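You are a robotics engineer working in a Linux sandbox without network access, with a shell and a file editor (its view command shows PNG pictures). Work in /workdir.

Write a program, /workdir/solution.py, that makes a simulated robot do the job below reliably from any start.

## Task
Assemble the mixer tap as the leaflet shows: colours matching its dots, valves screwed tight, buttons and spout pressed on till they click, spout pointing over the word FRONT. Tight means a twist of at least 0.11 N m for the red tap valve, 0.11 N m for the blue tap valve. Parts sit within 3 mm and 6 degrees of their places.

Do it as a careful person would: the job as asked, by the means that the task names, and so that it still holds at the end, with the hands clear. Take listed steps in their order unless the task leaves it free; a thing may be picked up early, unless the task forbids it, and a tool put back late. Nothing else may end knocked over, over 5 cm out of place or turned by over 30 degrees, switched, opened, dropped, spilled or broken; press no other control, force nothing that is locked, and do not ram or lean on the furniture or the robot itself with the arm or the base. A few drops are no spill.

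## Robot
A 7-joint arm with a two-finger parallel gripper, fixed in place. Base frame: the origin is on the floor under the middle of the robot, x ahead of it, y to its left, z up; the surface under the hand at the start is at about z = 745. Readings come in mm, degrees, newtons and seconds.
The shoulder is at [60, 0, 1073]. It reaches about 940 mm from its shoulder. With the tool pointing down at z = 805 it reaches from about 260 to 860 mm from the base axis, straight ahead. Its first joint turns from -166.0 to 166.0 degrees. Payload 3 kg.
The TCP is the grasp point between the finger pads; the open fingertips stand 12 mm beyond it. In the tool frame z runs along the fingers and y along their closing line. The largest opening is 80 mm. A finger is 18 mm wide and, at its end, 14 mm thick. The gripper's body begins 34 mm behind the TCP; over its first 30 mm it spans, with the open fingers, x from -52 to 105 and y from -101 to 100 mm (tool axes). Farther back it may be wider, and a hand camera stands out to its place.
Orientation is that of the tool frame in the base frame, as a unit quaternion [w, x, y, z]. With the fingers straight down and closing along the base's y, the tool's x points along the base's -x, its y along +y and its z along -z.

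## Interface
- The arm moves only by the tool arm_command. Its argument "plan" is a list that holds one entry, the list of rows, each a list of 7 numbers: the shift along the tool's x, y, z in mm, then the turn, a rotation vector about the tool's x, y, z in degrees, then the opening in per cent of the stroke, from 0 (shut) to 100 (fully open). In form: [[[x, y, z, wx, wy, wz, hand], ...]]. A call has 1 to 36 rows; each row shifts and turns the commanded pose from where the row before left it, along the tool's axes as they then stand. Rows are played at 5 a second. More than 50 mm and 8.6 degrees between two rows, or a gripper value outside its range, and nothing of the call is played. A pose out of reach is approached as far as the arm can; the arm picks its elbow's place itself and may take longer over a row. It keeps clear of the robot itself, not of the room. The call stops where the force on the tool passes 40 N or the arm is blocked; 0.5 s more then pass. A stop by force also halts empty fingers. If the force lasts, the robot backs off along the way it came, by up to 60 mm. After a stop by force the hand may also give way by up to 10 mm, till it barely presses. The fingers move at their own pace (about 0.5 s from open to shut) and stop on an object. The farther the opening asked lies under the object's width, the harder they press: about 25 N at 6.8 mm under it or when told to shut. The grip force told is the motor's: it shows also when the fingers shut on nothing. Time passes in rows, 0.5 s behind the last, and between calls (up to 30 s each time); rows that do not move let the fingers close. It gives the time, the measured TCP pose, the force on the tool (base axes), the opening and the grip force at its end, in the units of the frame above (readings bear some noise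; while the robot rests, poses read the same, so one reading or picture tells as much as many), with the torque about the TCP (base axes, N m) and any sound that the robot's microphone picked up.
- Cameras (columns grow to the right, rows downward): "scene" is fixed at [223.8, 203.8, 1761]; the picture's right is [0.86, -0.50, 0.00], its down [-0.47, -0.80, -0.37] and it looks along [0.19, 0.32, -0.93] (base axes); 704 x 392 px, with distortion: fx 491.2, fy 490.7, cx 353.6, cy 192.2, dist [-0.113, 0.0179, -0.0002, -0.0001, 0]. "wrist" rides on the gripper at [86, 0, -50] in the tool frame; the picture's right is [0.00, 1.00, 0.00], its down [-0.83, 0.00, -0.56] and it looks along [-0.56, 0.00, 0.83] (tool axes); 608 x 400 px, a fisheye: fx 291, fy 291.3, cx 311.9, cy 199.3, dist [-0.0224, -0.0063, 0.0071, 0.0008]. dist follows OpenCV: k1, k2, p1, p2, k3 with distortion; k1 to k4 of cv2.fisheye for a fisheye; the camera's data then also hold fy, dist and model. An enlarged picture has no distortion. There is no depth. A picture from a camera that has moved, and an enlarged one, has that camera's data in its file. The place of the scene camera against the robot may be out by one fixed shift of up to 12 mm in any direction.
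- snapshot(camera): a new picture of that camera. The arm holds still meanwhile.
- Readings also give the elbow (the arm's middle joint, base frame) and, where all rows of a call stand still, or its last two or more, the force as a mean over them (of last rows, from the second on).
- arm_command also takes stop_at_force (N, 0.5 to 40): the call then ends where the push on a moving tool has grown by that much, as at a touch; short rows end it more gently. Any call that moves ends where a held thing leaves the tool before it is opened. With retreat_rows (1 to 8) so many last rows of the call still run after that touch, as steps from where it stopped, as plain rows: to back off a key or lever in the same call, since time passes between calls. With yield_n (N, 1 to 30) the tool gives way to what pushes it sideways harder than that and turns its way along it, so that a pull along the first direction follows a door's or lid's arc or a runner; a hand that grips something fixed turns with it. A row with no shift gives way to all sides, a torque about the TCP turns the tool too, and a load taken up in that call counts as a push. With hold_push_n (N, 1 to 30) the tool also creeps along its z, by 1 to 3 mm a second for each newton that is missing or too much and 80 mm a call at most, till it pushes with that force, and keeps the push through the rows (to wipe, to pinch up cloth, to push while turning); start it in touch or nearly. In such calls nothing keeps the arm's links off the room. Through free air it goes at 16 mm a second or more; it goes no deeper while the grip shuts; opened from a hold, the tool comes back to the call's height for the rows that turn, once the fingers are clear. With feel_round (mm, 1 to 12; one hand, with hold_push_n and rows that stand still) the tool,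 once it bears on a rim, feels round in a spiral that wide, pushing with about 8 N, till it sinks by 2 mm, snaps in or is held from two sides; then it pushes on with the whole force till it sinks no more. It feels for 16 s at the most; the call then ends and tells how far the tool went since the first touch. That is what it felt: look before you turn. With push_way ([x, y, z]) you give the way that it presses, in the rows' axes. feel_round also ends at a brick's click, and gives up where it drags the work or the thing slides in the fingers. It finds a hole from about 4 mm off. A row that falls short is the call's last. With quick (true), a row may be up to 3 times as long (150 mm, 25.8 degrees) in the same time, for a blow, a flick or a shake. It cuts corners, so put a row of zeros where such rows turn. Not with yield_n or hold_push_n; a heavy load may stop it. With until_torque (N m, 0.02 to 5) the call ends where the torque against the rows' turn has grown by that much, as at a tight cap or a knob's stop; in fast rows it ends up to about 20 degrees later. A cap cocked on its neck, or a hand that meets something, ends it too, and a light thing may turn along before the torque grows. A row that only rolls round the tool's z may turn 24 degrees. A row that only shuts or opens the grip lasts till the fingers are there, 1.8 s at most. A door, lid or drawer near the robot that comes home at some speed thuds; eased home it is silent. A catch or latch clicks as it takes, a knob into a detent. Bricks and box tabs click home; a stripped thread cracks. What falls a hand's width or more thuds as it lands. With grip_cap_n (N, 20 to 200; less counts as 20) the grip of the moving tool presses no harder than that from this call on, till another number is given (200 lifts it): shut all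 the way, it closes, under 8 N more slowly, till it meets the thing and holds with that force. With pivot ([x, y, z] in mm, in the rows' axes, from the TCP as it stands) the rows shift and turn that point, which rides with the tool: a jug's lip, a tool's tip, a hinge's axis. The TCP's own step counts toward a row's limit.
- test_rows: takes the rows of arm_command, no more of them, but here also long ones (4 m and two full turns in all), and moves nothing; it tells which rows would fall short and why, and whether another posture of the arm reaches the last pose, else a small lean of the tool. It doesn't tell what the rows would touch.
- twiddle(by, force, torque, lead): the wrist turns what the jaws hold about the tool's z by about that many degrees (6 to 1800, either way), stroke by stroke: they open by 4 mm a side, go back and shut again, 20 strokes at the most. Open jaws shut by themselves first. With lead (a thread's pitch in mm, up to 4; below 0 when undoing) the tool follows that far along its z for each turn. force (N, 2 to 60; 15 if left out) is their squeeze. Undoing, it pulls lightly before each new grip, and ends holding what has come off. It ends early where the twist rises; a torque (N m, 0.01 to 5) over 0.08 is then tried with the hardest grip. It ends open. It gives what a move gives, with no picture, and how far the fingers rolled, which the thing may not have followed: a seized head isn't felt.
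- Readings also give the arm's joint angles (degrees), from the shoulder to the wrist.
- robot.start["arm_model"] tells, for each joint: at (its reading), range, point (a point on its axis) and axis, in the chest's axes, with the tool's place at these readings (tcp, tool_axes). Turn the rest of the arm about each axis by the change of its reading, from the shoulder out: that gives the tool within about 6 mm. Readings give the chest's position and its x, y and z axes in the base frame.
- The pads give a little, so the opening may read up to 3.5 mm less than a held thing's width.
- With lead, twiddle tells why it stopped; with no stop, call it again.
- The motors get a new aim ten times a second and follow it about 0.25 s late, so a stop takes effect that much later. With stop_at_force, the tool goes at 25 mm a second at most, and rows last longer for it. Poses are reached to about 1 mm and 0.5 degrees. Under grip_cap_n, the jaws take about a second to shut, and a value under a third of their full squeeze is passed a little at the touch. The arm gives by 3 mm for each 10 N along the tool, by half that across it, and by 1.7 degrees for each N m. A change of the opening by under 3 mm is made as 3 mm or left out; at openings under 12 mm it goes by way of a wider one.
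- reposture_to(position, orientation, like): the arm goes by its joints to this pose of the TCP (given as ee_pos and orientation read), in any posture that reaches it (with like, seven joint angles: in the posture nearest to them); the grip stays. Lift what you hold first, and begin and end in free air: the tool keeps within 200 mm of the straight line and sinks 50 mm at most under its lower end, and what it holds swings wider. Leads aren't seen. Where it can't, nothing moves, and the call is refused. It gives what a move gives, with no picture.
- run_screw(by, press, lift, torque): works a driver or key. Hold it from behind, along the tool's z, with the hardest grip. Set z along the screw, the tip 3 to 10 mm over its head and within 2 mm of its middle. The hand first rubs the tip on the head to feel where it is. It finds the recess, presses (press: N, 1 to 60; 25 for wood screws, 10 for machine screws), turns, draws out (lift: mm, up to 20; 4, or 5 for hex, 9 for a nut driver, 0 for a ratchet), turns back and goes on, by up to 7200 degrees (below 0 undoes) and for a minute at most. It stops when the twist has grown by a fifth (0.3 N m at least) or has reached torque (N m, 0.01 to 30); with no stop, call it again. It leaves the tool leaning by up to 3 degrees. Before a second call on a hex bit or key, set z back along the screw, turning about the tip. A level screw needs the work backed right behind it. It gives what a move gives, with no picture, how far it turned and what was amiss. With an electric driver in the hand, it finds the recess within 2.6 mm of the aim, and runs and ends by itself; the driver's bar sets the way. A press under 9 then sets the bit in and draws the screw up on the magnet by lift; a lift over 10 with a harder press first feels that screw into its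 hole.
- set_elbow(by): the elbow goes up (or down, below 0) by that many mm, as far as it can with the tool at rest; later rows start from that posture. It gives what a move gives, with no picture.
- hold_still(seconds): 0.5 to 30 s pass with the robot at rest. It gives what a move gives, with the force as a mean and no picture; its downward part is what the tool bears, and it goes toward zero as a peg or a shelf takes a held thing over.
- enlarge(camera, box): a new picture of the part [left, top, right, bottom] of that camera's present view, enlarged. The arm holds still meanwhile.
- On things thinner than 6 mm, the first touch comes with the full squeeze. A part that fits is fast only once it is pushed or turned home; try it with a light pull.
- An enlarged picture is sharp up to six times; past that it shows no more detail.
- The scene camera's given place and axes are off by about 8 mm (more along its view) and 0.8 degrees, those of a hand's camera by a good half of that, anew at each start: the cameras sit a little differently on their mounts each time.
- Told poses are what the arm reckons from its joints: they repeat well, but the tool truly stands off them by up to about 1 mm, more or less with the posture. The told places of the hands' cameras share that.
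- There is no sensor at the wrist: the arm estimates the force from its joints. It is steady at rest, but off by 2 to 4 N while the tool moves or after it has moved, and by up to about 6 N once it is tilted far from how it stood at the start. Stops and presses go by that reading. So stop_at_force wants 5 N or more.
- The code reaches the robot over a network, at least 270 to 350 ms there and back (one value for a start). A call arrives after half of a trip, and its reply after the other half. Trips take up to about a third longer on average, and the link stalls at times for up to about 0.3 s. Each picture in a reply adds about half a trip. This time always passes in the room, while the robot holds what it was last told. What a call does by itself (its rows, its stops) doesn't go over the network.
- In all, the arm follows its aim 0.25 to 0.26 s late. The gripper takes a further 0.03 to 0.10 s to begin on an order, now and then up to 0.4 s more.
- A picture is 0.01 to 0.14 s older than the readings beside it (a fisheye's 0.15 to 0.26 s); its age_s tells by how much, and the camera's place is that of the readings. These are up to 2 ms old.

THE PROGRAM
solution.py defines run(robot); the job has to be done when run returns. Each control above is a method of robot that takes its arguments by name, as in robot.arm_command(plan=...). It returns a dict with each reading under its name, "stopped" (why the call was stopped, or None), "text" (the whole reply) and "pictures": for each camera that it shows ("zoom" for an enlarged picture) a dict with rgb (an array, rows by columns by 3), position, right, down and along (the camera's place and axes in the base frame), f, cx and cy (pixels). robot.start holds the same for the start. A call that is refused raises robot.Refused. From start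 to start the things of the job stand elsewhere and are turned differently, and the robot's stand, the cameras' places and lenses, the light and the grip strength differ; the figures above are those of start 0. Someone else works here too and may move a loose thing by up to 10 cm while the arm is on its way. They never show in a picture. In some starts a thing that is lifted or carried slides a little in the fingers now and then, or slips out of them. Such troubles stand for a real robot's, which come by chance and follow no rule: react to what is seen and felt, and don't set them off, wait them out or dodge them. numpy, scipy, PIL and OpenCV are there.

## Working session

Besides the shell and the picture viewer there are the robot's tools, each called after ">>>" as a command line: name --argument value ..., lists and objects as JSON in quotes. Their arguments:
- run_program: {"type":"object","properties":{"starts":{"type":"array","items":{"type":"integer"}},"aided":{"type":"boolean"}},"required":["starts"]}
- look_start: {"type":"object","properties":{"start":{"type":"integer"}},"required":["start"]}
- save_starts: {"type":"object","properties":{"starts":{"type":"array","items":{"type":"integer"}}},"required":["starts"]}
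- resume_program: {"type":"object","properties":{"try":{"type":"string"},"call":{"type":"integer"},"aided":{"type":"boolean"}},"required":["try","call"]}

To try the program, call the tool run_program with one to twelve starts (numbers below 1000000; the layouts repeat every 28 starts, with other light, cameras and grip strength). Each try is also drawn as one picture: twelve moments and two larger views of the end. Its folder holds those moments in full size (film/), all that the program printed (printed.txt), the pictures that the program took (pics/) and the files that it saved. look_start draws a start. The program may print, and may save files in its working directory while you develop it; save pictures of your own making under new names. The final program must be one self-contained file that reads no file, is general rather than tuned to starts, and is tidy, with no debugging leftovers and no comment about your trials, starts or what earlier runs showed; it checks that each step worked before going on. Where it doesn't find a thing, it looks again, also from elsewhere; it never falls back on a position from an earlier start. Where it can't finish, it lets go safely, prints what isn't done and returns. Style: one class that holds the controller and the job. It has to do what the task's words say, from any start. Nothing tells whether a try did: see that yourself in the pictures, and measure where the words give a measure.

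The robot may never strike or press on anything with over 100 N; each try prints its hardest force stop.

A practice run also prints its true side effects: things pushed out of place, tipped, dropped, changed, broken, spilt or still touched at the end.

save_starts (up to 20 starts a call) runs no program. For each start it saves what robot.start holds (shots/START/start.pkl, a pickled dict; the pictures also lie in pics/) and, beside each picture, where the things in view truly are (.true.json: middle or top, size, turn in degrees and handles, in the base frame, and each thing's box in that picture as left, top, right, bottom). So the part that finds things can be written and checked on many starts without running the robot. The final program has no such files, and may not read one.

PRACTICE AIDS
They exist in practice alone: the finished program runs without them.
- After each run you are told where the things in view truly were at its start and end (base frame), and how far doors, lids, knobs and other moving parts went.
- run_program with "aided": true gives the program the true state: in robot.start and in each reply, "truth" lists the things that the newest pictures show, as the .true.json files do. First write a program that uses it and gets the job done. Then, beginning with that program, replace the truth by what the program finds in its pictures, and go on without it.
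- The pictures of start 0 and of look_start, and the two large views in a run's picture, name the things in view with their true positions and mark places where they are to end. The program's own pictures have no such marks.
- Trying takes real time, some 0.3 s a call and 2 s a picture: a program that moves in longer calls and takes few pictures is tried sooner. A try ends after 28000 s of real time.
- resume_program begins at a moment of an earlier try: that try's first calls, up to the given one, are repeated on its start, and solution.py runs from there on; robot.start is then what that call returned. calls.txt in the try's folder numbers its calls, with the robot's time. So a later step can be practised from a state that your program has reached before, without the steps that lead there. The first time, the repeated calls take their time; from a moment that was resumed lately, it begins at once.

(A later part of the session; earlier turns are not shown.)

```bash
cd /workdir; sed -n 1,300p src/e_job.py
```

```text
    # ---------------------------------------------------------------- finding

    def bodies_in(self, shot):
        """Fits the tap to each pair of a red and a blue dot; gives (pose, score) pairs, the best first."""
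        found = []
        reds, blues = ([p.at for p in self.patches(shot, c, TABLE + 12, 6, 36)] for c in ("red", "blue"))
        for red in reds:
            for blue in blues:
                if abs(length(red - blue) - 180) < 15:
                    axes = turn((heading(red - blue) - 90) * UP)
                    pose = frame((red + blue) / 2 + axes @ [41, 0, -12], axes)
                    found.append(self.match(shot, self.tap, pose, ways_of(8, 8, 8, 0, 0, 3)))
        self.log("body", [(p[:3, 3], s) for p, s in found])
        return sorted(found, key=lambda pair: -pair[1])

    def find_body(self):
        first = np.clip(self.bearing(self.tool[:3, 3]), -50, 50)
        bearings = sorted((b for b in first + np.arange(-140, 141, 35) if abs(b) < 90),
                          key=lambda b: abs(b - first) + abs(b) / 4)
        for bearing in bearings + [b - 17 for b in bearings]:
            shot = self.overview(bearing)
            typical = np.median(shot.rgb[60:260, 150:450], axis=(0, 1))
            self.white = np.float32(typical / typical.mean())
            for pose, score in self.bodies_in(shot)[:2]:
                if score > 0.3 and self.calibrate(raised(pose, TABLE - pose[2, 3])):
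                    self.outlook = self.bearing(self.body[:3, 3])
                    return
        raise Trouble("the tap body was not found")

    def calibrate(self, body):
        """Measures the body and the camera's true place from several sides; False if it is not there."""
        ahead, pairs = heading(body[:3, 0]), []
        self.jaws = 70.0
        for side, yaw, back, height in ((1, 180, 30, 190), (1, 270, 0, 90), (1, 0, 0, 90),
                                        (0, 0, 54, 130), (-1, 0, 40, 190), (-1, 0, 0, 90)):
            top = put(body, [0, side * 90, 62])
            axes = pointing(ahead + yaw)
            if self.move(frame(top + height * UP - back * axes[:, 0], axes)):
                return False
            if not pairs:
                shot = self.close_up(self.tool[:3, 3], 56)
                fingers = Record(**vars(shot.fingers))
                pose, score = self.match(shot, fingers, shot.hand, ways_of(11, 11, 11))
                self.log("fingers", score, self.show(shot, fingers, pose))
                self.camera_fix[:3] += (shot.hand - pose)[:3, 3] @ shot.told[:3, :3]
                pairs.append([shot, fingers, shot.hand])
            shot = self.close_up(top - 18 * UP, 62 if side else 115)
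            span = 14 if len(pairs) == 1 else 6
            pose, score = self.match(shot, BODY, body, ways_of(span, span, 3, 0, 0, 1.5))
            self.log("view", pose[:3, 3], score, self.show(shot, BODY, pose))
            if score > 0.3:
                pairs.append([shot, BODY, pose])
                body = frame([*pose[:2, 3], TABLE], body[:3, :3])
            elif len(pairs) == 1:
                return False
        if len(pairs) < 5:
            return False
        for window in (0.8, 0.8, 0.5, 0.4):
            lines = [self.trace(shot, thing, pose, window) for shot, thing, pose in pairs]

            def poses(x):
                moved = shifted(body, np.r_[x[6:9], 0, 0, x[9]])
                return [moved if thing is BODY else pose for _, thing, pose in pairs]

            def misfits(x):
                return np.concatenate([self.misfit(pair[0], line, pose, x[:6])
                                       for pair, line, pose in zip(pairs, lines, poses(x))] + [0.02 * x])

            fit = least_squares(misfits, np.r_[self.camera_fix, 0, 0, 0, 0], loss="soft_l1", f_scale=0.3)
            self.camera_fix = fit.x[:6]
            for pair, pose in zip(pairs, poses(fit.x)):
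                pair[2] = pose
            body = pairs[-1][2]
        self.body, self.ahead = body, heading(body[:3, 0])
        self.log("calibrated", self.camera_fix, body[:3, 3], self.ahead, fit.fun.std())
        return True

    def seat_of(self, part):
        return self.body @ frame([0, part.side * 90, part.seat])

    def take_stock(self, aside=0):
        """Looks over the table: follows the tap if it has moved, and finds the wooden holders."""
        shot = self.overview(self.outlook + aside)
        ways = ways_of(5, 5, 0, 0, 0, 2)
        pose, score = self.match(shot, self.tap, self.body, ways)
        for other, _ in self.bodies_in(shot)[:2] if score < 0.4 else []:
            pose, score = max((pose, score), self.match(
                shot, self.tap, raised(other, self.body[2, 3] - other[2, 3]), ways), key=lambda pair: pair[1])
        self.log("stock", (pose - self.body)[:3, 3], heading(pose[:3, 0]) - self.ahead, score, self.show(shot, self.tap, pose))
        if score > 0.3 and length(put(pose, BODY.hull) - put(self.body, BODY.hull)).max() > 2:
            self.body, self.ahead = pose, heading(pose[:3, 0])
        level = self.body[2, 3] + BOARD
        spots = [p.at for c in ("red", "blue") for p in self.patches(shot, c, level + 10, 4, 50)]
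        self.boards = [b for b in self.patches(shot, "wood", level, 90, 300) if length(b.at - SHOULDER) < 1050]
        for board in self.boards:
            board.coloured = sum(length(board.at - spot) < 110 for spot in spots)
        self.log("boards", [(b.at, int(b.coloured)) for b in self.boards])
        return shot

    def survey(self, board, holder):
        """Looks at a board from above and notes where the parts of that holder stand on it."""
        for _ in range(3):
            shot = self.look_down(board.at, 155, self.chance.uniform(-25, 25))
            tops = self.patches(shot, "wood", board.at[2], 70, 300)
            if not tops:
                break
            before, top = board.at, min(tops, key=lambda t: length(t.at - board.at))
            board.at, board.hull = top.at, top.hull
            if length(board.at - before) < 35:
                break
        waiting = [p for p in self.parts if not p.done and p.holder == holder]
        scans, options = {}, []
        for part in waiting:
            if id(part.model) not in scans:
                rest = frame(np.r_[-part.model.middle[:2], part.rest])
                scans[id(part.model)] = self.scan(shot, part.model, rest, board.at, 105, part.period)
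                self.log("scan", part.name, [(p[:3, 3], s) for p, s in scans[id(part.model)][:3]],
                         self.show(shot, part.model, scans[id(part.model)][0][0]))
            options += [(score, pose, part) for pose, score in scans[id(part.model)] if score > 0.3]
            part.pose, part.stray = None, False
        for _, pose, part in sorted(options, key=lambda option: -option[0]):
            if part.pose is None and not self.ruled_out(part, pose):
                part.pose = pose
        return shot

    def ruled_out(self, part, pose):
        """Whether something else is known to stand there, or closer looks have twice found nothing there."""
        at = put(pose, part.model.middle)
        return (sum(length(at - miss) < 6 for miss in part.misses) > 1
                or inside(self.tap, put(inverse(self.body) @ pose, part.model.hull)).mean() > 0.1
                or any(length(at - put(p.pose, p.model.middle)) < 14
                       for p in self.parts if p is not part and p.pose is not None))

    def rests(self, part, pose):
        """Whether the part would lie on the table, or on something known, at that pose."""
        hull = put(pose, part.model.hull)
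        gap = hull[:, 2].min() - self.body[2, 3]
        return abs(gap) < 4 or 0 < gap < 45 and cKDTree(self.obstacles(part, hull[0])).query(hull)[0].min() < 7

    def look_on_holders(self, part, aside):
        """Looks for the part on the holders; these are sought afresh if a side to look from is given."""
        if aside is not None:
            self.take_stock(aside)
        for board in sorted(self.boards, key=lambda b: b.coloured, reverse=not part.holder)[:3]:
            shot = self.survey(board, part.holder)
            if part.pose is not None:
                return shot
        return None

    def look_on_tap(self, part, expected):
        """Looks from two sides for the part standing on the tap, at about the expected pose."""
        thing, shots = part.model, []
        for yaw in self.chance.uniform(-15, 0) + np.array([0, -70]):
            goal = frame(put(expected, part.grip) + 58 * UP, pointing(self.ahead + yaw))
            if not shots and length((goal - self.tool)[:2, 3]) > 30:
                self.travel(goal)
            self.move(goal)
            shots.append(self.close_up(put(expected, np.array(part.grip) / 2), 24 + 0.45 * thing.size))
        cover = [(self.tap, self.body)]
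        spin = {"valve": 30, "handle": 8, "spout": 4}.get(part.kind, 0)
        for tilt, drop in ((0, 7), (4, 16)):
            starts = [self.search(shot, thing, expected, ways_of(0.7, 0.7, drop, tilt, tilt, spin), cover)
                      for shot in shots]
            pose, score = max((self.settle(shots, thing, start, ways_of(1, 1, 2, 1, 1, min(spin, 2)), cover)
                               for start in (expected, *starts)), key=lambda pair: pair[1])
            off = inverse(self.seat_of(part)) @ pose
            self.log("seat", off[:3, 3], turn_of(off), score, self.show(shots[0], thing, pose), self.show(shots[1], thing, pose))
            if score > 0.33 and off[2, 3] > -3:
                part.pose, part.stray, part.on_tap = pose, True, pose
                return shots[0]
        return None

    def look_around(self, part, spot, span):
        """Looks from two sides for the part round a spot of the table, however it lies."""
        thing = part.model
        shot = self.look_down(spot, span + 20 + 0.5 * thing.size, self.chance.uniform(30, 60))
        found = [self.match(shot, thing, pose, self.leeway(thing, pose, 1.5, 8, 18, shot))
                 for tilt in part.tilts for pose, _ in self.scan(
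                     shot, thing, stance(thing, tilt), spot, span, 360 if tilt % 180 else part.period)[:3]]
        found = sorted(((pose, score) for pose, score in found if score > 0.24 and not self.ruled_out(part, pose)),
                       key=lambda pair: -pair[1])[:6]
        self.log("around", spot, [(p[:3, 3], p[:3, 2], s) for p, s in found], self.show(shot, thing, found[0][0] if found else frame(spot)))
        if not found:
            return None
        other = self.look_down(spot, span + 20 + 0.5 * thing.size, -90)
        found = [self.search(other, thing, pose, self.leeway(thing, pose, 1, 6, 18, shot)) for pose, _ in found]
        found = [self.settle([shot, other], thing, pose, self.leeway(thing, pose, 2, 5)) for pose in found]
        for pose, score in sorted(found, key=lambda pair: -pair[1]):
            self.log("stray", pose[:3, 3], pose[:3, 2], score, self.rests(part, pose), self.ruled_out(part, pose), self.show(other, thing, pose))
            if score > 0.3 and self.rests(part, pose) and not self.ruled_out(part, pose):
                part.pose, part.stray = pose, True
                return other
        return None

    def new_spots(self, part, record):
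        """Where the table has changed since that picture, the likeliest places for the part first."""
        changes = self.changes(record, self.take_stock())
        known = cKDTree(self.obstacles(part, self.body[:3, 3], 900)[:, :2])
        lead = self.body[:3, 3] if part.lead is None else part.lead
        changes.sort(key=lambda change: length(change[1] - lead) / 150 - np.log(change[0])
                     + 1.5 * (known.query(change[1][:2])[0] < 12))
        self.log("changes", [(100 * h, s) for h, s in changes[:8]])
        return [spot for _, spot in changes[:6]]

    def looks(self, part):
        """The places to look for the part, the likeliest first, as (method, arguments...)."""
        near = 20 + 0.3 * part.model.size
        if part.on_tap is not None:
            yield self.look_on_tap, part.on_tap
        elif part.lead is None:
            yield self.look_on_holders, None
        elif part.lead[2] < TABLE + 50:
            yield self.look_around, np.r_[part.lead[:2], TABLE + 8], near
        for record, aside in zip(self.records[::-1] * 2, (0, 20, -20, 10)):
            spots = self.new_spots(part, record)
            if part.on_tap is not None:
                yield self.look_on_tap, raised(self.seat_of(part), 4)
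            for spot in spots:
                yield self.look_around, spot, near
            yield self.look_on_holders, aside
            if aside > 10:
                for x, y in np.ndindex(3, 5):
                    yield self.look_around, put(self.body, [(20, -160, 170)[x], (200, -200, 0, 400, -400)[y], 8]), 110

    def find(self, part):
        """Finds the part; gives the picture in which it was seen."""
        for look, *arguments in self.looks(part):
            try:
                shot = look(part, *arguments)
                if shot and look != self.look_on_tap:
                    part.on_tap, part.fixed, part.fast = None, False, False
                    part.lead = put(part.pose, part.model.middle) if part.stray else None
                if shot:
                    return shot
            except Trouble as trouble:
                print(f"While looking for the {part.name}: {trouble}.")
        raise Trouble(f"the {part.name} was not found")

    # ---------------------------------------------------------------- taking

    def obstacles(self, part, near, radius=260):
        """Points that fill all that is known to stand near a place, but for the part itself."""
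        points = np.concatenate([put(self.body, self.tap.hull), *(board.hull for board in self.boards),
                                 *(put(p.pose, p.model.hull) for p in self.parts
                                   if p is not part and p.pose is not None)])
        points = points[length((points - near)[:, :2]) < radius]
        points = np.concatenate([points - drop * UP for drop in (0, 14, 28, 45, 70, 95)])
        return points[points[:, 2] > TABLE]

    def clear(self, tool, opening, obstacles):
        boxes, local = hand_boxes(opening), put(inverse(tool), obstacles)
        return (put(tool, corners(boxes))[:, 2].min() > self.body[2, 3]
                and not any(((local > low) & (local < high)).all(1).any() for low, high in boxes))

    def grasp_options(self, part, pose, may_lean):
        """Lists the ways of gripping the part as (cost, yaw, lean)."""
        up, outward = pose[:3, 2], self.bearing(pose[:3, 3])
        if angle(up, UP) < 30:
            own = heading(pose[:3, 0]) if part.period else outward
            wish = {"valve": outward - 70, "handle": outward - 70, "spout": own}.get(part.kind, outward)
            return [(lean * (3 if part.period else 1) + abs(wrap(yaw - wish)) / 8, yaw, lean)
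                    for yaw in own + np.arange(0, 360, min(part.period, 180) or 15)
                    for lean in (range(0, 46, 3) if may_lean else [0])]
        yaws = heading(-up) + np.array([0, 180]) if angle(up, UP) < 150 else outward + SLANT + np.arange(0, 360, 15)
        options = [(10 + lean + abs(wrap(yaw - outward - SLANT)) / 20, yaw, lean)
                   for yaw in yaws for lean in range(0, 37, 6)]
        if part.kind != "handle" and abs(wrap(yaws[0] - outward + 65)) < 45:
            options += [(0, yaws[0], 49), (1, yaws[0], 45)]
        return options

    def grasps(self, part, pose, grip=None):
        """Tool poses within reach that grip the part, the handiest first."""
        tilt = angle(pose[:3, 2], UP)
        at = put(pose, grip or (part.grip if tilt < 30 else part.waist * UP))
        slope = turn(swing(UP, pose[:3, 2]) * (6 < tilt < 30))
        for _, yaw, lean in sorted(self.grasp_options(part, pose, grip or part.stray or not part.holder)):
            for height in lean / 14 + np.arange(3) if tilt < 30 else np.arange(3, 9):
                tool = frame(at + height * UP, slope @ pointing(yaw, lean))
                if self.reachable(tool) and self.reachable(raised(tool, 140)):
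                    yield tool

    def grasp_for(self, part, pose, grip=None):
        """The handiest grasp that is clear of all else, or None."""
        obstacles = self.obstacles(part, pose[:3, 3])
        return next((t for t in self.grasps(part, pose, grip) if self.clear(t, part.width + 14, obstacles)), None)

    def grip(self, part, shot, grip=None):
        """Closes on the part after a second look from close by."""
        thing, pose = part.model, part.pose
        tool = self.grasp_for(part, pose, grip)
        if tool is None:
            raise Trouble(f"the hand can't get at the {part.name}")
        self.jaws = part.width + 14
        self.travel(raised(tool, 48))
        if self.feel_to(raised(tool, 48)):
            raise Trouble(f"something is in the way to the {part.name}")
        near = self.close_up(put(pose, thing.middle), 22 + 0.45 * thing.size)
        spin = part.period and min(4, 200 / thing.size)
        ways = self.leeway(thing, pose, 3, 4) if part.stray else ways_of(4, 4, 0, 0, 0, spin)
```

```bash
cd /workdir; sed -n 300,600p src/e_job.py; cat dev/ed.py; cat src/t.py
```

```text
        ways = self.leeway(thing, pose, 3, 4) if part.stray else ways_of(4, 4, 0, 0, 0, spin)
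        again, score = self.match(near, thing, pose, ways)
        self.log("near", again[:3, 3] - pose[:3, 3], score, self.show(near, thing, again))
        if score < 0.28 or length(again[:3, 3] - pose[:3, 3]) > 5:
            part.misses.append(put(pose, thing.middle))
            raise Trouble(f"the {part.name} is not where it was seen")
        ways = self.leeway(thing, pose, 1, 3) if part.stray else ways_of(1, 1, 1, 0, 0, spin)
        pose, score = max((self.settle([shot, near], thing, start, ways) for start in (pose, again)),
                          key=lambda pair: pair[1])
        self.log("both", pose[:3, 3], heading(pose[:3, 0]), pose[:3, 2], score)
        planned, tool = tool, self.grasp_for(part, pose, grip)
        if tool is None or length(turn_of(inverse(planned) @ tool)) > 8:
            tool = frame(planned[:3, 3] + pose[:3, 3] - part.pose[:3, 3], planned[:3, :3])
        goal = frame(self.tool[:3, 3] + tool[:3, 3] - near.hand[:3, 3], tool[:3, :3])
        if self.move(raised(goal, 36), goal, pace=8, stop_at_force=14):
            raise Trouble(f"the fingers met something beside the {part.name}")
        width = self.set_jaws(0)
        self.log("width", width, "lean", angle(tool[:3, 2], -UP), "yaw", wrap(heading(tool[:3, 0]) - self.ahead))
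        if width < 6 or abs(width - part.width) > 3.5 and angle(pose[:3, 2], UP) < 30:
            raise Trouble(f"the fingers missed the {part.name}")
        self.held = Record(part=part, pose=inverse(tool) @ pose, origin=pose)

    def slide_holder(self, distance):
        """Slides the holder toward the robot by the gripped spout."""
        before = self.tool[:3, 3]
        self.move(frame(before - distance * self.body[:3, 0], self.tool[:3, :3]), pace=8, stop_at_force=25)
        shift = (self.tool[:3, 3] - before) * [1, 1, 0]
        self.pulled -= shift @ self.body[:3, 0]
        board = min(self.boards, key=lambda b: length(b.at - before))
        board.at, board.hull = board.at + shift, board.hull + shift
        self.held.origin = frame(shift) @ self.held.origin
        self.log("slid", shift, self.pulled)

    def pull_holder(self, shot):
        """Draws the spout's holder nearer, until all that stands on it is within reach."""
        waiting = [p for p in self.parts if p.holder and not p.done and not p.stray and p.pose is not None]
        distance = next((d for d in range(15, 170, 5) if all(
            any(True for _ in self.grasps(p, frame((8 - d) * self.body[:3, 0]) @ p.pose)) for p in waiting)), None)
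        if distance is None or not waiting or waiting[-1].kind != "spout":
            raise Trouble("the holder can't be drawn nearer")
        self.grip(waiting[-1], shot, (-95, 0, 103))
        self.slide_holder(distance)
        self.let_go()
        self.records[1:] = [self.take_stock()]

    def lift(self):
        """Lifts the gripped part out of its place; the holder is first pushed back if it was drawn nearer."""
        part = self.held.part
        if part.kind == "spout" and not part.stray and self.pulled > 3:
            self.slide_holder(-max((d for d in np.linspace(0, self.pulled, 20) if self.reachable(
                frame(d * self.body[:3, 0] + 30 * UP) @ self.tool)), default=0))
        if self.rise(26, pace=7, stop_at_force=12 if part.stray else 20):
            part.fixed = part.on_tap is not None and part.kind in ("valve", "button", "spout")
            part.fast = part.fixed and part.kind != "valve"
            self.let_go()
            raise Trouble(f"the {part.name} did not come free")

    def let_go(self):
        self.held = None
        self.set_jaws(self.reading["opening"] + 16)
        self.move(self.tool @ frame(-55 * UP))

    def put_down(self, goal):
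        self.travel(goal)
        self.feel_to(goal)
        self.let_go()

    def lay_down(self):
        """Lays the held part in front of the tap, turned so that it is easier to stand up from there."""
        part, hold = self.held.part, self.held.pose
        spots = put(self.body, [(-150, y, 0) for y in (0, 60, -60, 120, -120)])
        spot = max(spots, key=lambda s: length((self.obstacles(part, s) - s)[:, :2]).min(initial=90))
        way, axes = self.bearing(spot) + SLANT, self.held.origin[:3, :3] @ hold[:3, :3].T
        if angle(self.held.origin[:3, 2], UP) < 30:
            axes = turn((self.bearing(spot) - self.bearing(self.held.origin[:3, 3])) * UP) @ axes
        elif angle(axes[:, 2], -UP) > 40 and not part.period:
            axes = pointing(way, -22)
        else:
            axes = turn((way - heading(-self.held.origin[:3, 2])) * UP) @ axes
        goal = frame(spot - axes @ put(hold, part.model.middle) * [1, 1, 0], axes)
        part.lead, part.on_tap, part.pose = spot, None, None
        self.log("lay down", spot, angle(axes @ hold[:3, 2], UP))
        self.put_down(raised(goal, self.depth(goal)))

    # ---------------------------------------------------------------- fitting

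    def camera_low(self):
        """Whether the hand has to lean its camera down in order to hold the part upright."""
        return self.held.pose[0, 2] < -0.3

    def can_mount(self):
        return (angle(self.held.pose[:3, 2], -UP) < 55
                and (self.held.part.kind in ("valve", "spout") or not self.camera_low()))

    def holds_true(self):
        """Whether the hold is good for making the part fast; a valve has to turn about the tool's axis."""
        part, hold = self.held.part, self.held.pose
        return not self.camera_low() and (part.kind != "valve" or (
            angle(hold[:3, 2], -UP) < 2.5 and length(hold[:2, 3]) < 1.8 and hold[2, 3] < part.grip[2] + 6))

    def height(self):
        """How far the held part is above its seat."""
        return (self.measured() @ self.held.pose - self.seat_of(self.held.part))[2, 3]

    def carry_pose(self, height):
        """The tool pose that holds the part upright, that high above its seat."""
        part, hold = self.held.part, self.held.pose
        axes, seat = pointing(0), self.seat_of(part)[:3, 3]
        if angle(hold[:3, 2], -UP) > 1.5:
            axes = turn(swing(axes @ hold[:3, 2], UP)) @ axes
        if self.camera_low():
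            yaws = SLANT + 180 + np.array([0, 12, -12, 24, -24])
        elif part.kind in ("handle", "spout"):
            yaws = [-wrap(heading(axes @ hold[:3, 0]), part.period)]
        else:
            yaws = [0]
        turned = [turn((self.ahead + yaw) * UP) @ axes for yaw in yaws]
        poses = [frame(seat - axes @ hold[:3, 3], axes) for axes in turned]
        obstacles = self.obstacles(part, seat)
        return raised(next((pose for pose in poses if self.clear(
            raised(pose, part.halt), part.width + 16, obstacles)), poses[0]), height)

    def check_hold(self):
        """Measures where the part sits in the fingers; gives the picture."""
        part = self.held.part
        focus, span, sway = ((0, 0, 5), 105, 1) if part.kind == "spout" else (part.grip - 22 * UP, 50, 2)
        shot = self.close_up(put(self.tool @ self.held.pose, focus), span)
        expected = shot.hand @ self.held.pose
        pose, score = expected, 0.25
        for wide, slid in ((1, 0), (3, 4), (3, 16), (3, 28))[:4 if part.kind == "valve" else 2]:
            ways = ways_of(2 * wide, 1, 2.5 * wide, sway * wide, 2 * sway * wide, part.period and sway,
                           axes=shot.hand, pivot=(shot.hand - expected)[:3, 3])
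            pose, score = max((pose, score), self.match(shot, part.model, raised(expected, -slid), ways),
                              key=lambda pair: pair[1])
            if score > 0.48:
                break
        self.log("held", (inverse(shot.hand) @ pose)[:3, 3], "was", self.held.pose[:3, 3],
                 turn_of(inverse(expected) @ pose), score, self.show(shot, part.model, pose))
        self.held.pose = inverse(shot.hand) @ pose
        return shot

    def line_up(self):
        """Brings the held part over its seat and measures both in one picture."""
        part = self.held.part
        for _ in range(4):
            goal = self.carry_pose(part.rims[0] + 17)
            if length((goal - self.tool)[:2, 3]) > 15:
                self.travel(goal)
            if self.feel_to(goal):
                self.rise(12)
            shot = self.check_hold()
            pose, score = self.match(shot, self.tap, self.body, ways_of(3, 3),
                                     [(part.model, shot.hand @ self.held.pose)])
            self.log("target", (pose - self.body)[:3, 3], score, self.show(shot, self.tap, pose))
            if score < 0.28:
                self.take_stock()
                continue
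            self.body = pose
            if length(turn_of(inverse(self.tool) @ self.carry_pose(0))) < 2:
                return
        raise Trouble(f"the {part.name} could not be lined up")

    def approach(self, height, **options):
        """Takes the held part's lower end over its seat and to that height, going by the measured pose."""
        part, now = self.held.part, self.measured() @ self.held.pose
        aside = self.seat_of(part)[:3, 3] - put(now, part.model.hull[:, 2].min() * UP)
        self.log("aside", aside[:2], self.height())
        return self.move(frame([*aside[:2], height - self.height()]) @ self.tool, **options)

    def lower(self):
        """Lowers the held part gently, feeling round if it bears on a rim; True if it slid on."""
        part = self.held.part
        self.approach(part.rims[0] + 9)
        unloaded = self.push()
        for height in (*np.add(part.rims, 2), part.halt):
            if self.approach(height, pace=2.5, stop_at_force=11):
                break
        for feel in (False, True, False):
            self.log("lower", self.height(), self.reading["force"])
            if self.height() < part.halt + 2.5:
                break
            if feel:
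                self.play([self.tool] * 3, hold_push_n=8, feel_round=3, push_way=(-self.tool[2, :3]).tolist())
                self.tool = self.measured()
                self.log("felt", self.reading["stopped"], self.reading["text"].splitlines()[-3:])
            elif self.push() < unloaded + 7:
                self.rise(part.halt - self.height(), pace=2.5, stop_at_force=11)
        return self.height() < part.halt + 4

    def press_home(self):
        """Presses on until the part snaps in, then takes the load off."""
        unloaded = self.push()
        for _ in range(18):
            if self.snapped or self.reading["force"][2] > unloaded + 28:
                break
            self.rise(-2)
            self.log("press", self.height(), self.reading["force"], self.snapped)
        self.rise((self.measured() - self.tool)[2, 3])
        return self.snapped

    def mount(self):
        """Puts the held part on the tap, and presses it home if it is one that clicks."""
        part = self.held.part
        for _ in range(4):
            self.line_up()
            self.snapped = False
            clicks = part.kind in ("button", "spout") and self.holds_true()
            if (self.lower() and (not clicks or self.press_home())
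                    or self.rise(part.rims[0] + 17 - self.height(), pace=7, stop_at_force=12)):
                part.on_tap = self.measured() @ self.held.pose
                part.lead, part.fixed = part.on_tap[:3, 3], clicks and self.snapped
                part.fast = part.fixed or part.kind in ("shroud", "handle")
                return
        raise Trouble(f"the {part.name} does not go on")

    def screw(self, part):
        """Screws the gripped valve tight; one that has gone tight too early is undone instead."""
        self.held = None
        for force in (20, 60, 60):
            undo = dict(by=-1200, lead=-2, force=60)
            stopped = self.note(self.robot.twiddle(**undo if part.fast else dict(
                by=1500, lead=2, force=force, torque=0.25)))
            self.tool = self.measured()
            self.log("twiddle", stopped, self.reading["ee_pos"], self.reading["fingers rolled"])
            if stopped:
                break
        part.fixed, part.fast = not part.fast, not part.fast and "torque asked" in (stopped or "")

    def in_place(self, part):
        """Whether the part, as last seen, sits fast in its place."""
        off = inverse(self.seat_of(part)) @ part.pose
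        askew = length(turn_of(off)) if part.kind in ("handle", "spout") else angle(off[:3, 2], UP)
        clicked = part.fixed and part.kind != "valve"
        return part.fast and askew < 5 and length(off[:3, 3]) < (5 if clicked else 2.5)

    def advance(self, part, shot):
        """Takes the found part as far toward its place as one grip allows."""
        if part.holder and not part.stray and self.grasp_for(part, part.pose) is None:
            return self.pull_holder(shot)
        self.grip(part, shot)
        if not part.fixed:
            self.lift()
            if not self.can_mount():
                return self.lay_down()
            self.mount()
        elif part.kind == "spout":
            self.move(self.carry_pose(self.height()), pace=3, stop_at_force=12)
        if part.kind == "valve" and self.holds_true():
            self.screw(part)
        return self.let_go()

    def recover(self):
        """Frees the hand; a loose part in it goes back on its holder, or on the table."""
        try:
            if self.held and not self.held.part.stray:
                self.put_down(self.held.origin @ inverse(self.held.pose))
            elif self.held and not self.held.part.fixed:
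                self.lay_down()
        except (Trouble, self.robot.Refused) as trouble:
            print(f"While setting a part down: {trouble}.")
        if self.held or self.jaws == 0:
            self.let_go()

    def fit(self, part):
        self.records[1:] = [self.take_stock()]
        for _ in range(14):
            shot = self.find(part)
            if self.in_place(part):
                spin = heading(part.pose[:3, 0]) - self.ahead if part.period else 0
                self.tap = joined(self.tap, part.model, frame([0, part.side * 90, part.seat], turn(spin * UP)))
                part.done, part.pose = True, None
                self.log("DONE", part.name)
                return
            try:
                self.advance(part, shot)
            except (Trouble, self.robot.Refused) as trouble:
                print(f"Trying again: {trouble}.")
                self.log("TROUBLE", trouble)
                self.recover()
        raise Trouble(f"the {part.name} could not be fitted")

    def run(self):
        try:
            self.find_body()
            for part in self.parts:
                self.fit(part)
        except (Trouble, self.robot.Refused) as trouble:
            print(f"Giving up: {trouble}.")
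            self.recover()
        self.rise(max(0, TABLE + 290 - self.tool[2, 3]))
        left = [part.name for part in self.parts if not part.done]
        print("Not done: " + ", ".join(left) + "." if left else "The tap is assembled.")
G,B,V,M,J=['/workdir/src/%s.py'%n for n in 'a_geo b_models c_vision d_motion e_job'.split()]
def sub(p,a,b,new):
    s=open(p).read(); i=s.index(a); j=s.index(b,i) if b else len(s)
    open(p,'w').write(s[:i]+new+s[j:])
def rep(p,a,b):
    s=open(p).read(); assert s.count(a)==1,(p,a,s.count(a)); open(p,'w').write(s.replace(a,b))
import json,glob,time,pickle,sys,os
H=os.path.dirname(os.path.abspath(__file__))+'/'
exec(''.join(open(H+f+'.py').read() for f in 'a_geo b_models c_vision d_motion e_job y_debug'.split()))
np.set_printoptions(precision=2,suppress=True,linewidth=170)
class Rb: start=pickle.load(open(H+'../shots/12/start.pkl','rb'))
v=MixerTapJob(Rb); R=H+'../runs/'
PT={p.name:p for p in v.parts}
def load(path,op=80):
    P=json.load(open(path+'.json')); P['rgb']=cv2.imread(path+'.png')[...,::-1].copy(); v.reading={'opening':op,'t':0}
    return v.develop(P)
def lv(run,n):
    d=pickle.load(open(glob.glob(R+'%03d_*'%run)[0]+'/v%03d.pkl'%n,'rb')); s=d['shot']; T=s['told']
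    v.reading={'opening':s['opening'],'t':0}; v.camera_fix=d['fix']; v.white=d['white']; v.body=d['body']
    return v.develop(dict(rgb=cv2.imdecode(s['rgb'],1),position=T[:3,3],right=T[:3,0],down=T[:3,1],along=T[:3,2],f=s['f'],cx=s['centre'][0],cy=s['centre'][1],dist=s['dist'])),d['pose']
def draw(shot,items,k=1):
    im=np.zeros((608,608,3),np.uint8); a=shot.rgb[:608,:608,::-1]; im[:a.shape[0],:a.shape[1]]=a
    im=cv2.resize(im,None,fx=k,fy=k,interpolation=cv2.INTER_CUBIC)
    for th,pose in items:
        for q in v.contour(shot,th,pose).pixel: cv2.circle(im,tuple(int(round(16*((x+.5)*k-.5))) for x in q),14,(0,255,0),-1,cv2.LINE_AA,4)
    return im
def sheet(ims,cols,out='/workdir/pics/m1.png',k=1):
    ims=list(ims); ims+=[ims[0]*0]*(-len(ims)%cols)
    M=np.vstack([np.hstack(ims[i:i+cols]) for i in range(0,len(ims),cols)])
    cv2.imwrite(out,cv2.resize(M,None,fx=k,fy=k,interpolation=cv2.INTER_AREA))
```

```bash
cd /workdir; ls runs; cut -c1-210 runs/023_start15/log.txt | tail -n 75
```

```text
002_start1
004_start3
005_start7
006_start12
007_start12
008_start12
009_start12
010_start12
011_start12
012_start12
013_start12
014_start12
015_start12
016_start12
017_start12
018_start0
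018_start15
018_start21
018_start7
019_start0
019_start1
019_start10
019_start11
019_start15
019_start2
019_start3
019_start4
019_start5
019_start6
019_start8
019_start9
020_start12
021_start1
021_start15
021_start4
021_start5
022_start4
023_start1
023_start15
023_start4
023_start5
 862.6 press 0.03 [-2.9, 2.4, 9.8] False
       !! 863.7 arm_command heard: snap [713.8, -235.1, 863.3] [-4.3, 2.7, 11.2] 20.0
 863.7 press -0.97 [-4.3, 2.7, 11.2] True
 871.8 seat [0.33, 0.26, -0.37] [-0.28, -0.44, -17.57] 0.59 v099 <cross handle [714.0, -235.0, 842.0] y-1.0 t0> v100 <cross handle [714.0, -235.0, 842.0] y-1.0 t0>
 871.8 DONE blue button 207 MB
 879.8 stock [-5.0, -0.52, 0.0] 1.85 0.42 v101 <tap body [715.0, -145.0, 780.0] y-90.0 t0>
 879.8 boards [[[669.37, -405.32, 771.43], 0], [[721.88, 257.51, 771.43], 0]]
 888.3 scan spout [[[723.07, -361.56, 771.43], 0.48], [[583.33, -361.59, 771.43], 0.37], [[582.94, -361.24, 771.43], 0.36]] v102 <tap spout [658.0, -362.0, 819.0] y-90.0 t0>
 901.5 near [-0.02, -0.5, 0.0] 0.49 v103 <tap spout [658.0, -362.0, 819.0] y-90.0 t0>
 901.5 both [723.13, -361.85, 771.62] 0.19 [0.0, 0.0, 1.0] 0.42
 907.2 width 21.4 lean 0.0 yaw 0.33
 912.2 slid [96.84, -0.23, 0.0] 18.16
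 916.2 TROUBLE the arm was stopped on its way: out of reach
       !! 918.9 arm_command heard: thud [763.2, -360.0, 1025.9] [1.1, 0.7, 0.6] 37.5
 922.8 scan spout [[[816.22, -360.64, 771.43], 0.33], [[816.23, -360.71, 771.43], 0.24], [[673.98, -339.93, 771.43], 0.22]] v104 <tap spout [751.0, -360.0, 819.0] y-90.0 t0>
 922.8 TROUBLE the hand can't get at the spout
 933.6 scan spout [[[816.66, -359.76, 771.43], 0.44], [[815.61, -339.23, 771.43], 0.2], [[694.67, -287.12, 771.43], 0.2]] v105 <tap spout [751.0, -360.0, 819.0] y-90.0 t0>
 947.1 near [0.06, -0.78, 0.0] 0.46 v106 <tap spout [751.0, -360.0, 819.0] y-90.0 t0>
 947.1 both [816.64, -359.94, 771.49] 0.38 [0.0, 0.0, 1.0] 0.33
 953.9 width 21.4 lean 0.0 yaw 0.52
 955.8 slid [-20.0, 0.05, 0.0] 38.16
 965.0 stock [1.37, 0.96, 0.0] -0.3 0.44 v107 <tap body [715.0, -145.0, 780.0] y-90.0 t0>
 965.0 boards [[[748.4, -394.87, 771.43], 0], [[721.48, 258.26, 771.43], 0]]
 973.7 scan spout [[[798.76, -359.58, 771.43], 0.44], [[798.7, -359.48, 771.43], 0.25], [[798.93, -342.99, 771.43], 0.22]] v108 <tap spout [733.0, -360.0, 819.0] y-90.0 t0>
 987.0 near [-0.11, 0.09, 0.0] 0.47 v109 <tap spout [733.0, -360.0, 819.0] y-90.0 t0>
 987.0 both [798.75, -359.48, 770.63] 0.26 [0.0, 0.0, 1.0] 0.47
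 993.0 width 21.2 lean 0.0 yaw 0.7
 995.0 slid [22.09, -0.17, 0.0] 16.07
 999.0 TROUBLE the arm was stopped on its way: out of reach
1005.2 scan spout [[[580.57, -389.59, 771.43], 0.16], [[607.41, -292.79, 771.43], 0.12], [[654.26, -406.34, 771.43], 0.12]] v110 <tap spout [583.0, -386.0, 775.0] y43.0 t112>
1018.4 scan spout [[[602.13, 125.75, 771.43], 0.16], [[612.51, 138.7, 771.43], 0.13], [[557.12, 223.33, 771.43], 0.1]] v111
1035.6 stock [-0.57, -0.63, 0.0] 0.6 0.45 v112 <tap body [715.0, -145.0, 780.0] y-90.0 t0>
1035.6 boards [[[737.21, -390.6, 771.43], 0], [[722.94, 258.3, 771.43], 0]]
1035.6 changes [[52.88, [595.22, -435.61, 753.43]], [30.49, [510.94, -343.86, 753.43]], [22.78, [531.06, -383.8, 753.43]], [24.93, [881.19, -426.77, 753.43]], [38.52, [662.9, -329.41, 753.43]], [42.04, [700.98,
1044.2 around [595.22, -435.61, 753.43] [[[670.82, -383.02, 781.32], [-0.64, -0.76, -0.14], 0.37], [[666.74, -387.23, 770.54], [-0.68, -0.73, -0.1], 0.36], [[669.66, -383.78, 786.34], [-0.64, -0.76, -0.1], 0.35
1056.8 stray [667.62, -386.24, 756.72] [-0.7, -0.72, -0.03] 0.35 False False v114 <spout holder [748.0, -399.0, 781.0] y-99.0 t0>
1056.8 stray [666.96, -387.61, 754.19] [-0.72, -0.7, -0.06] 0.33 False False v115 <spout holder [748.0, -399.0, 781.0] y-99.0 t0>
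1056.8 stray [668.71, -385.69, 760.02] [-0.69, -0.69, -0.22] 0.31 False False v116 <spout holder [748.0, -399.0, 781.0] y-99.0 t0>
1056.8 stray [522.49, -392.62, 714.9] [0.68, -0.73, -0.05] 0.26 False False v117 <tap spout [583.0, -386.0, 775.0] y43.0 t112>
1056.8 stray [524.72, -390.9, 753.69] [0.7, -0.7, -0.17] 0.26 False False v118 <tap spout [583.0, -386.0, 775.0] y43.0 t112>
1056.8 stray [563.15, -292.08, 750.86] [-0.64, -0.77, 0.02] 0.24 False False v119 <tap spout [583.0, -386.0, 775.0] y43.0 t112>
1062.5 around [510.94, -343.86, 753.43] [[[658.71, -407.74, 764.23], [-0.78, -0.63, -0.01], 0.32], [[659.72, -406.88, 767.27], [-0.76, -0.64, -0.1], 0.29], [[656.1, -405.04, 769.34], [-0.73, -0.68, -0.08], 0.29
1076.3 stray [662.91, -407.62, 762.29] [-0.76, -0.63, -0.18] 0.3 False False v121 <tap spout [583.0, -386.0, 775.0] y43.0 t112>
1076.3 stray [659.49, -406.26, 762.72] [-0.76, -0.64, -0.08] 0.3 True False v122 <tap spout [583.0, -386.0, 775.0] y43.0 t112>
1076.3 stray [665.12, -405.66, 757.03] [-0.78, -0.62, -0.03] 0.27 False False v123 <spout holder [748.0, -399.0, 781.0] y-99.0 t0>
1080.2 around [531.06, -383.8, 753.43] [[[672.03, -413.73, 756.85], [-0.81, -0.57, -0.15], 0.38], [[660.52, -403.2, 771.86], [-0.76, -0.63, -0.15], 0.35], [[674.42, -396.33, 776.22], [-0.74, -0.66, -0.14], 0.31
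1093.3 stray [672.03, -400.94, 772.38] [-0.76, -0.63, -0.12] 0.32 True False v125 <spout holder [748.0, -399.0, 781.0] y-99.0 t0>
1093.3 TROUBLE the hand can't get at the spout
1097.5 around [594.16, -380.53, 753.0] [[[667.74, -397.99, 759.25], [-0.73, -0.67, -0.11], 0.37], [[661.25, -414.52, 755.06], [-0.8, -0.6, -0.06], 0.37], [[671.43, -387.19, 777.67], [-0.67, -0.74, -0.1], 0.31],
1110.6 stray [665.83, -400.28, 775.18] [-0.72, -0.66, -0.2] 0.38 True False v127 <spout holder [748.0, -399.0, 781.0] y-99.0 t0>
1110.6 TROUBLE the hand can't get at the spout
1115.8 around [587.54, -382.96, 753.0] [[[667.35, -395.19, 756.5], [-0.7, -0.71, -0.08], 0.35], [[667.36, -395.19, 756.54], [-0.7, -0.71, -0.08], 0.35], [[661.73, -411.51, 760.35], [-0.8, -0.6, -0.05], 0.34], [
1129.0 stray [666.48, -400.21, 772.6] [-0.72, -0.67, -0.17] 0.37 True False v129 <spout holder [748.0, -399.0, 781.0] y-99.0 t0>
1129.0 TROUBLE the hand can't get at the spout
1134.1 around [588.07, -383.56, 753.0] [[[667.68, -399.03, 759.41], [-0.74, -0.66, -0.13], 0.37], [[668.08, -399.57, 754.09], [-0.73, -0.67, -0.1], 0.36], [[659.12, -415.88, 753.41], [-0.8, -0.6, 0.05], 0.34], 
1147.3 stray [665.58, -400.55, 776.07] [-0.72, -0.66, -0.21] 0.38 True False v131 <spout holder [748.0, -399.0, 781.0] y-99.0 t0>
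1147.3 TROUBLE the hand can't get at the spout
1152.5 around [587.39, -383.16, 753.0] [[[662.27, -412.41, 756.77], [-0.79, -0.6, -0.07], 0.37], [[668.7, -405.6, 762.74], [-0.8, -0.59, -0.03], 0.32], [[666.53, -420.71, 771.03], [-0.79, -0.61, -0.04], 0.29], 
1165.4 stray [667.22, -400.79, 771.14] [-0.74, -0.65, -0.14] 0.35 True False v133 <spout holder [748.0, -399.0, 781.0] y-99.0 t0>
1165.4 TROUBLE the hand can't get at the spout
1170.8 around [588.86, -382.49, 753.0] [[[668.28, -399.53, 749.97], [-0.73, -0.68, -0.05], 0.38], [[661.34, -414.9, 755.31], [-0.81, -0.59, -0.04], 0.35], [[668.01, -392.88, 758.93], [-0.68, -0.73, -0.07], 0.32
1183.8 stray [666.1, -399.74, 774.06] [-0.73, -0.67, -0.15] 0.35 True False v135 <spout holder [748.0, -399.0, 781.0] y-99.0 t0>
1183.8 TROUBLE the hand can't get at the spout
1189.1 around [588.05, -382.6, 753.0] [[[661.36, -411.13, 760.74], [-0.79, -0.61, -0.06], 0.36], [[669.14, -396.63, 754.26], [-0.74, -0.67, -0.04], 0.36], [[670.55, -385.49, 781.12], [-0.65, -0.75, -0.12], 0.32
1202.2 stray [667.5, -401.05, 769.95] [-0.75, -0.65, -0.13] 0.36 True False v137 <spout holder [748.0, -399.0, 781.0] y-99.0 t0>
1202.2 TROUBLE the hand can't get at the spout
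1207.5 around [589.15, -382.61, 753.0] [[[668.05, -399.07, 756.58], [-0.74, -0.67, -0.09], 0.37], [[667.78, -398.34, 759.42], [-0.73, -0.67, -0.11], 0.36], [[658.63, -417.19, 752.86], [-0.8, -0.59, 0.04], 0.34]
1220.3 stray [666.38, -399.38, 772.37] [-0.72, -0.67, -0.16] 0.37 True False v139 <spout holder [748.0, -399.0, 781.0] y-99.0 t0>
1220.3 TROUBLE the hand can't get at the spout
1225.7 around [587.88, -382.93, 753.0] [[[667.97, -401.86, 752.13], [-0.75, -0.66, -0.1], 0.38], [[658.83, -417.1, 754.09], [-0.81, -0.58, 0.04], 0.33], [[534.91, -377.92, 774.9], [0.58, -0.81, -0.11], 0.28], [
1239.2 stray [665.28, -400.53, 777.54] [-0.72, -0.66, -0.22] 0.38 True False v141 <spout holder [748.0, -399.0, 781.0] y-99.0 t0>
1239.2 TROUBLE the hand can't get at the spout
1244.3 around [587.15, -383.07, 753.0] [[[660.87, -416.08, 750.56], [-0.79, -0.61, -0.03], 0.36], [[667.83, -396.68, 760.63], [-0.73, -0.68, -0.1], 0.35], [[667.66, -396.4, 761.84], [-0.73, -0.68, -0.11], 0.35]
1257.6 stray [665.87, -400.52, 775.42] [-0.72, -0.67, -0.19] 0.37 True False v143 <spout holder [748.0, -399.0, 781.0] y-99.0 t0>
1257.6 TROUBLE the hand can't get at the spout
```

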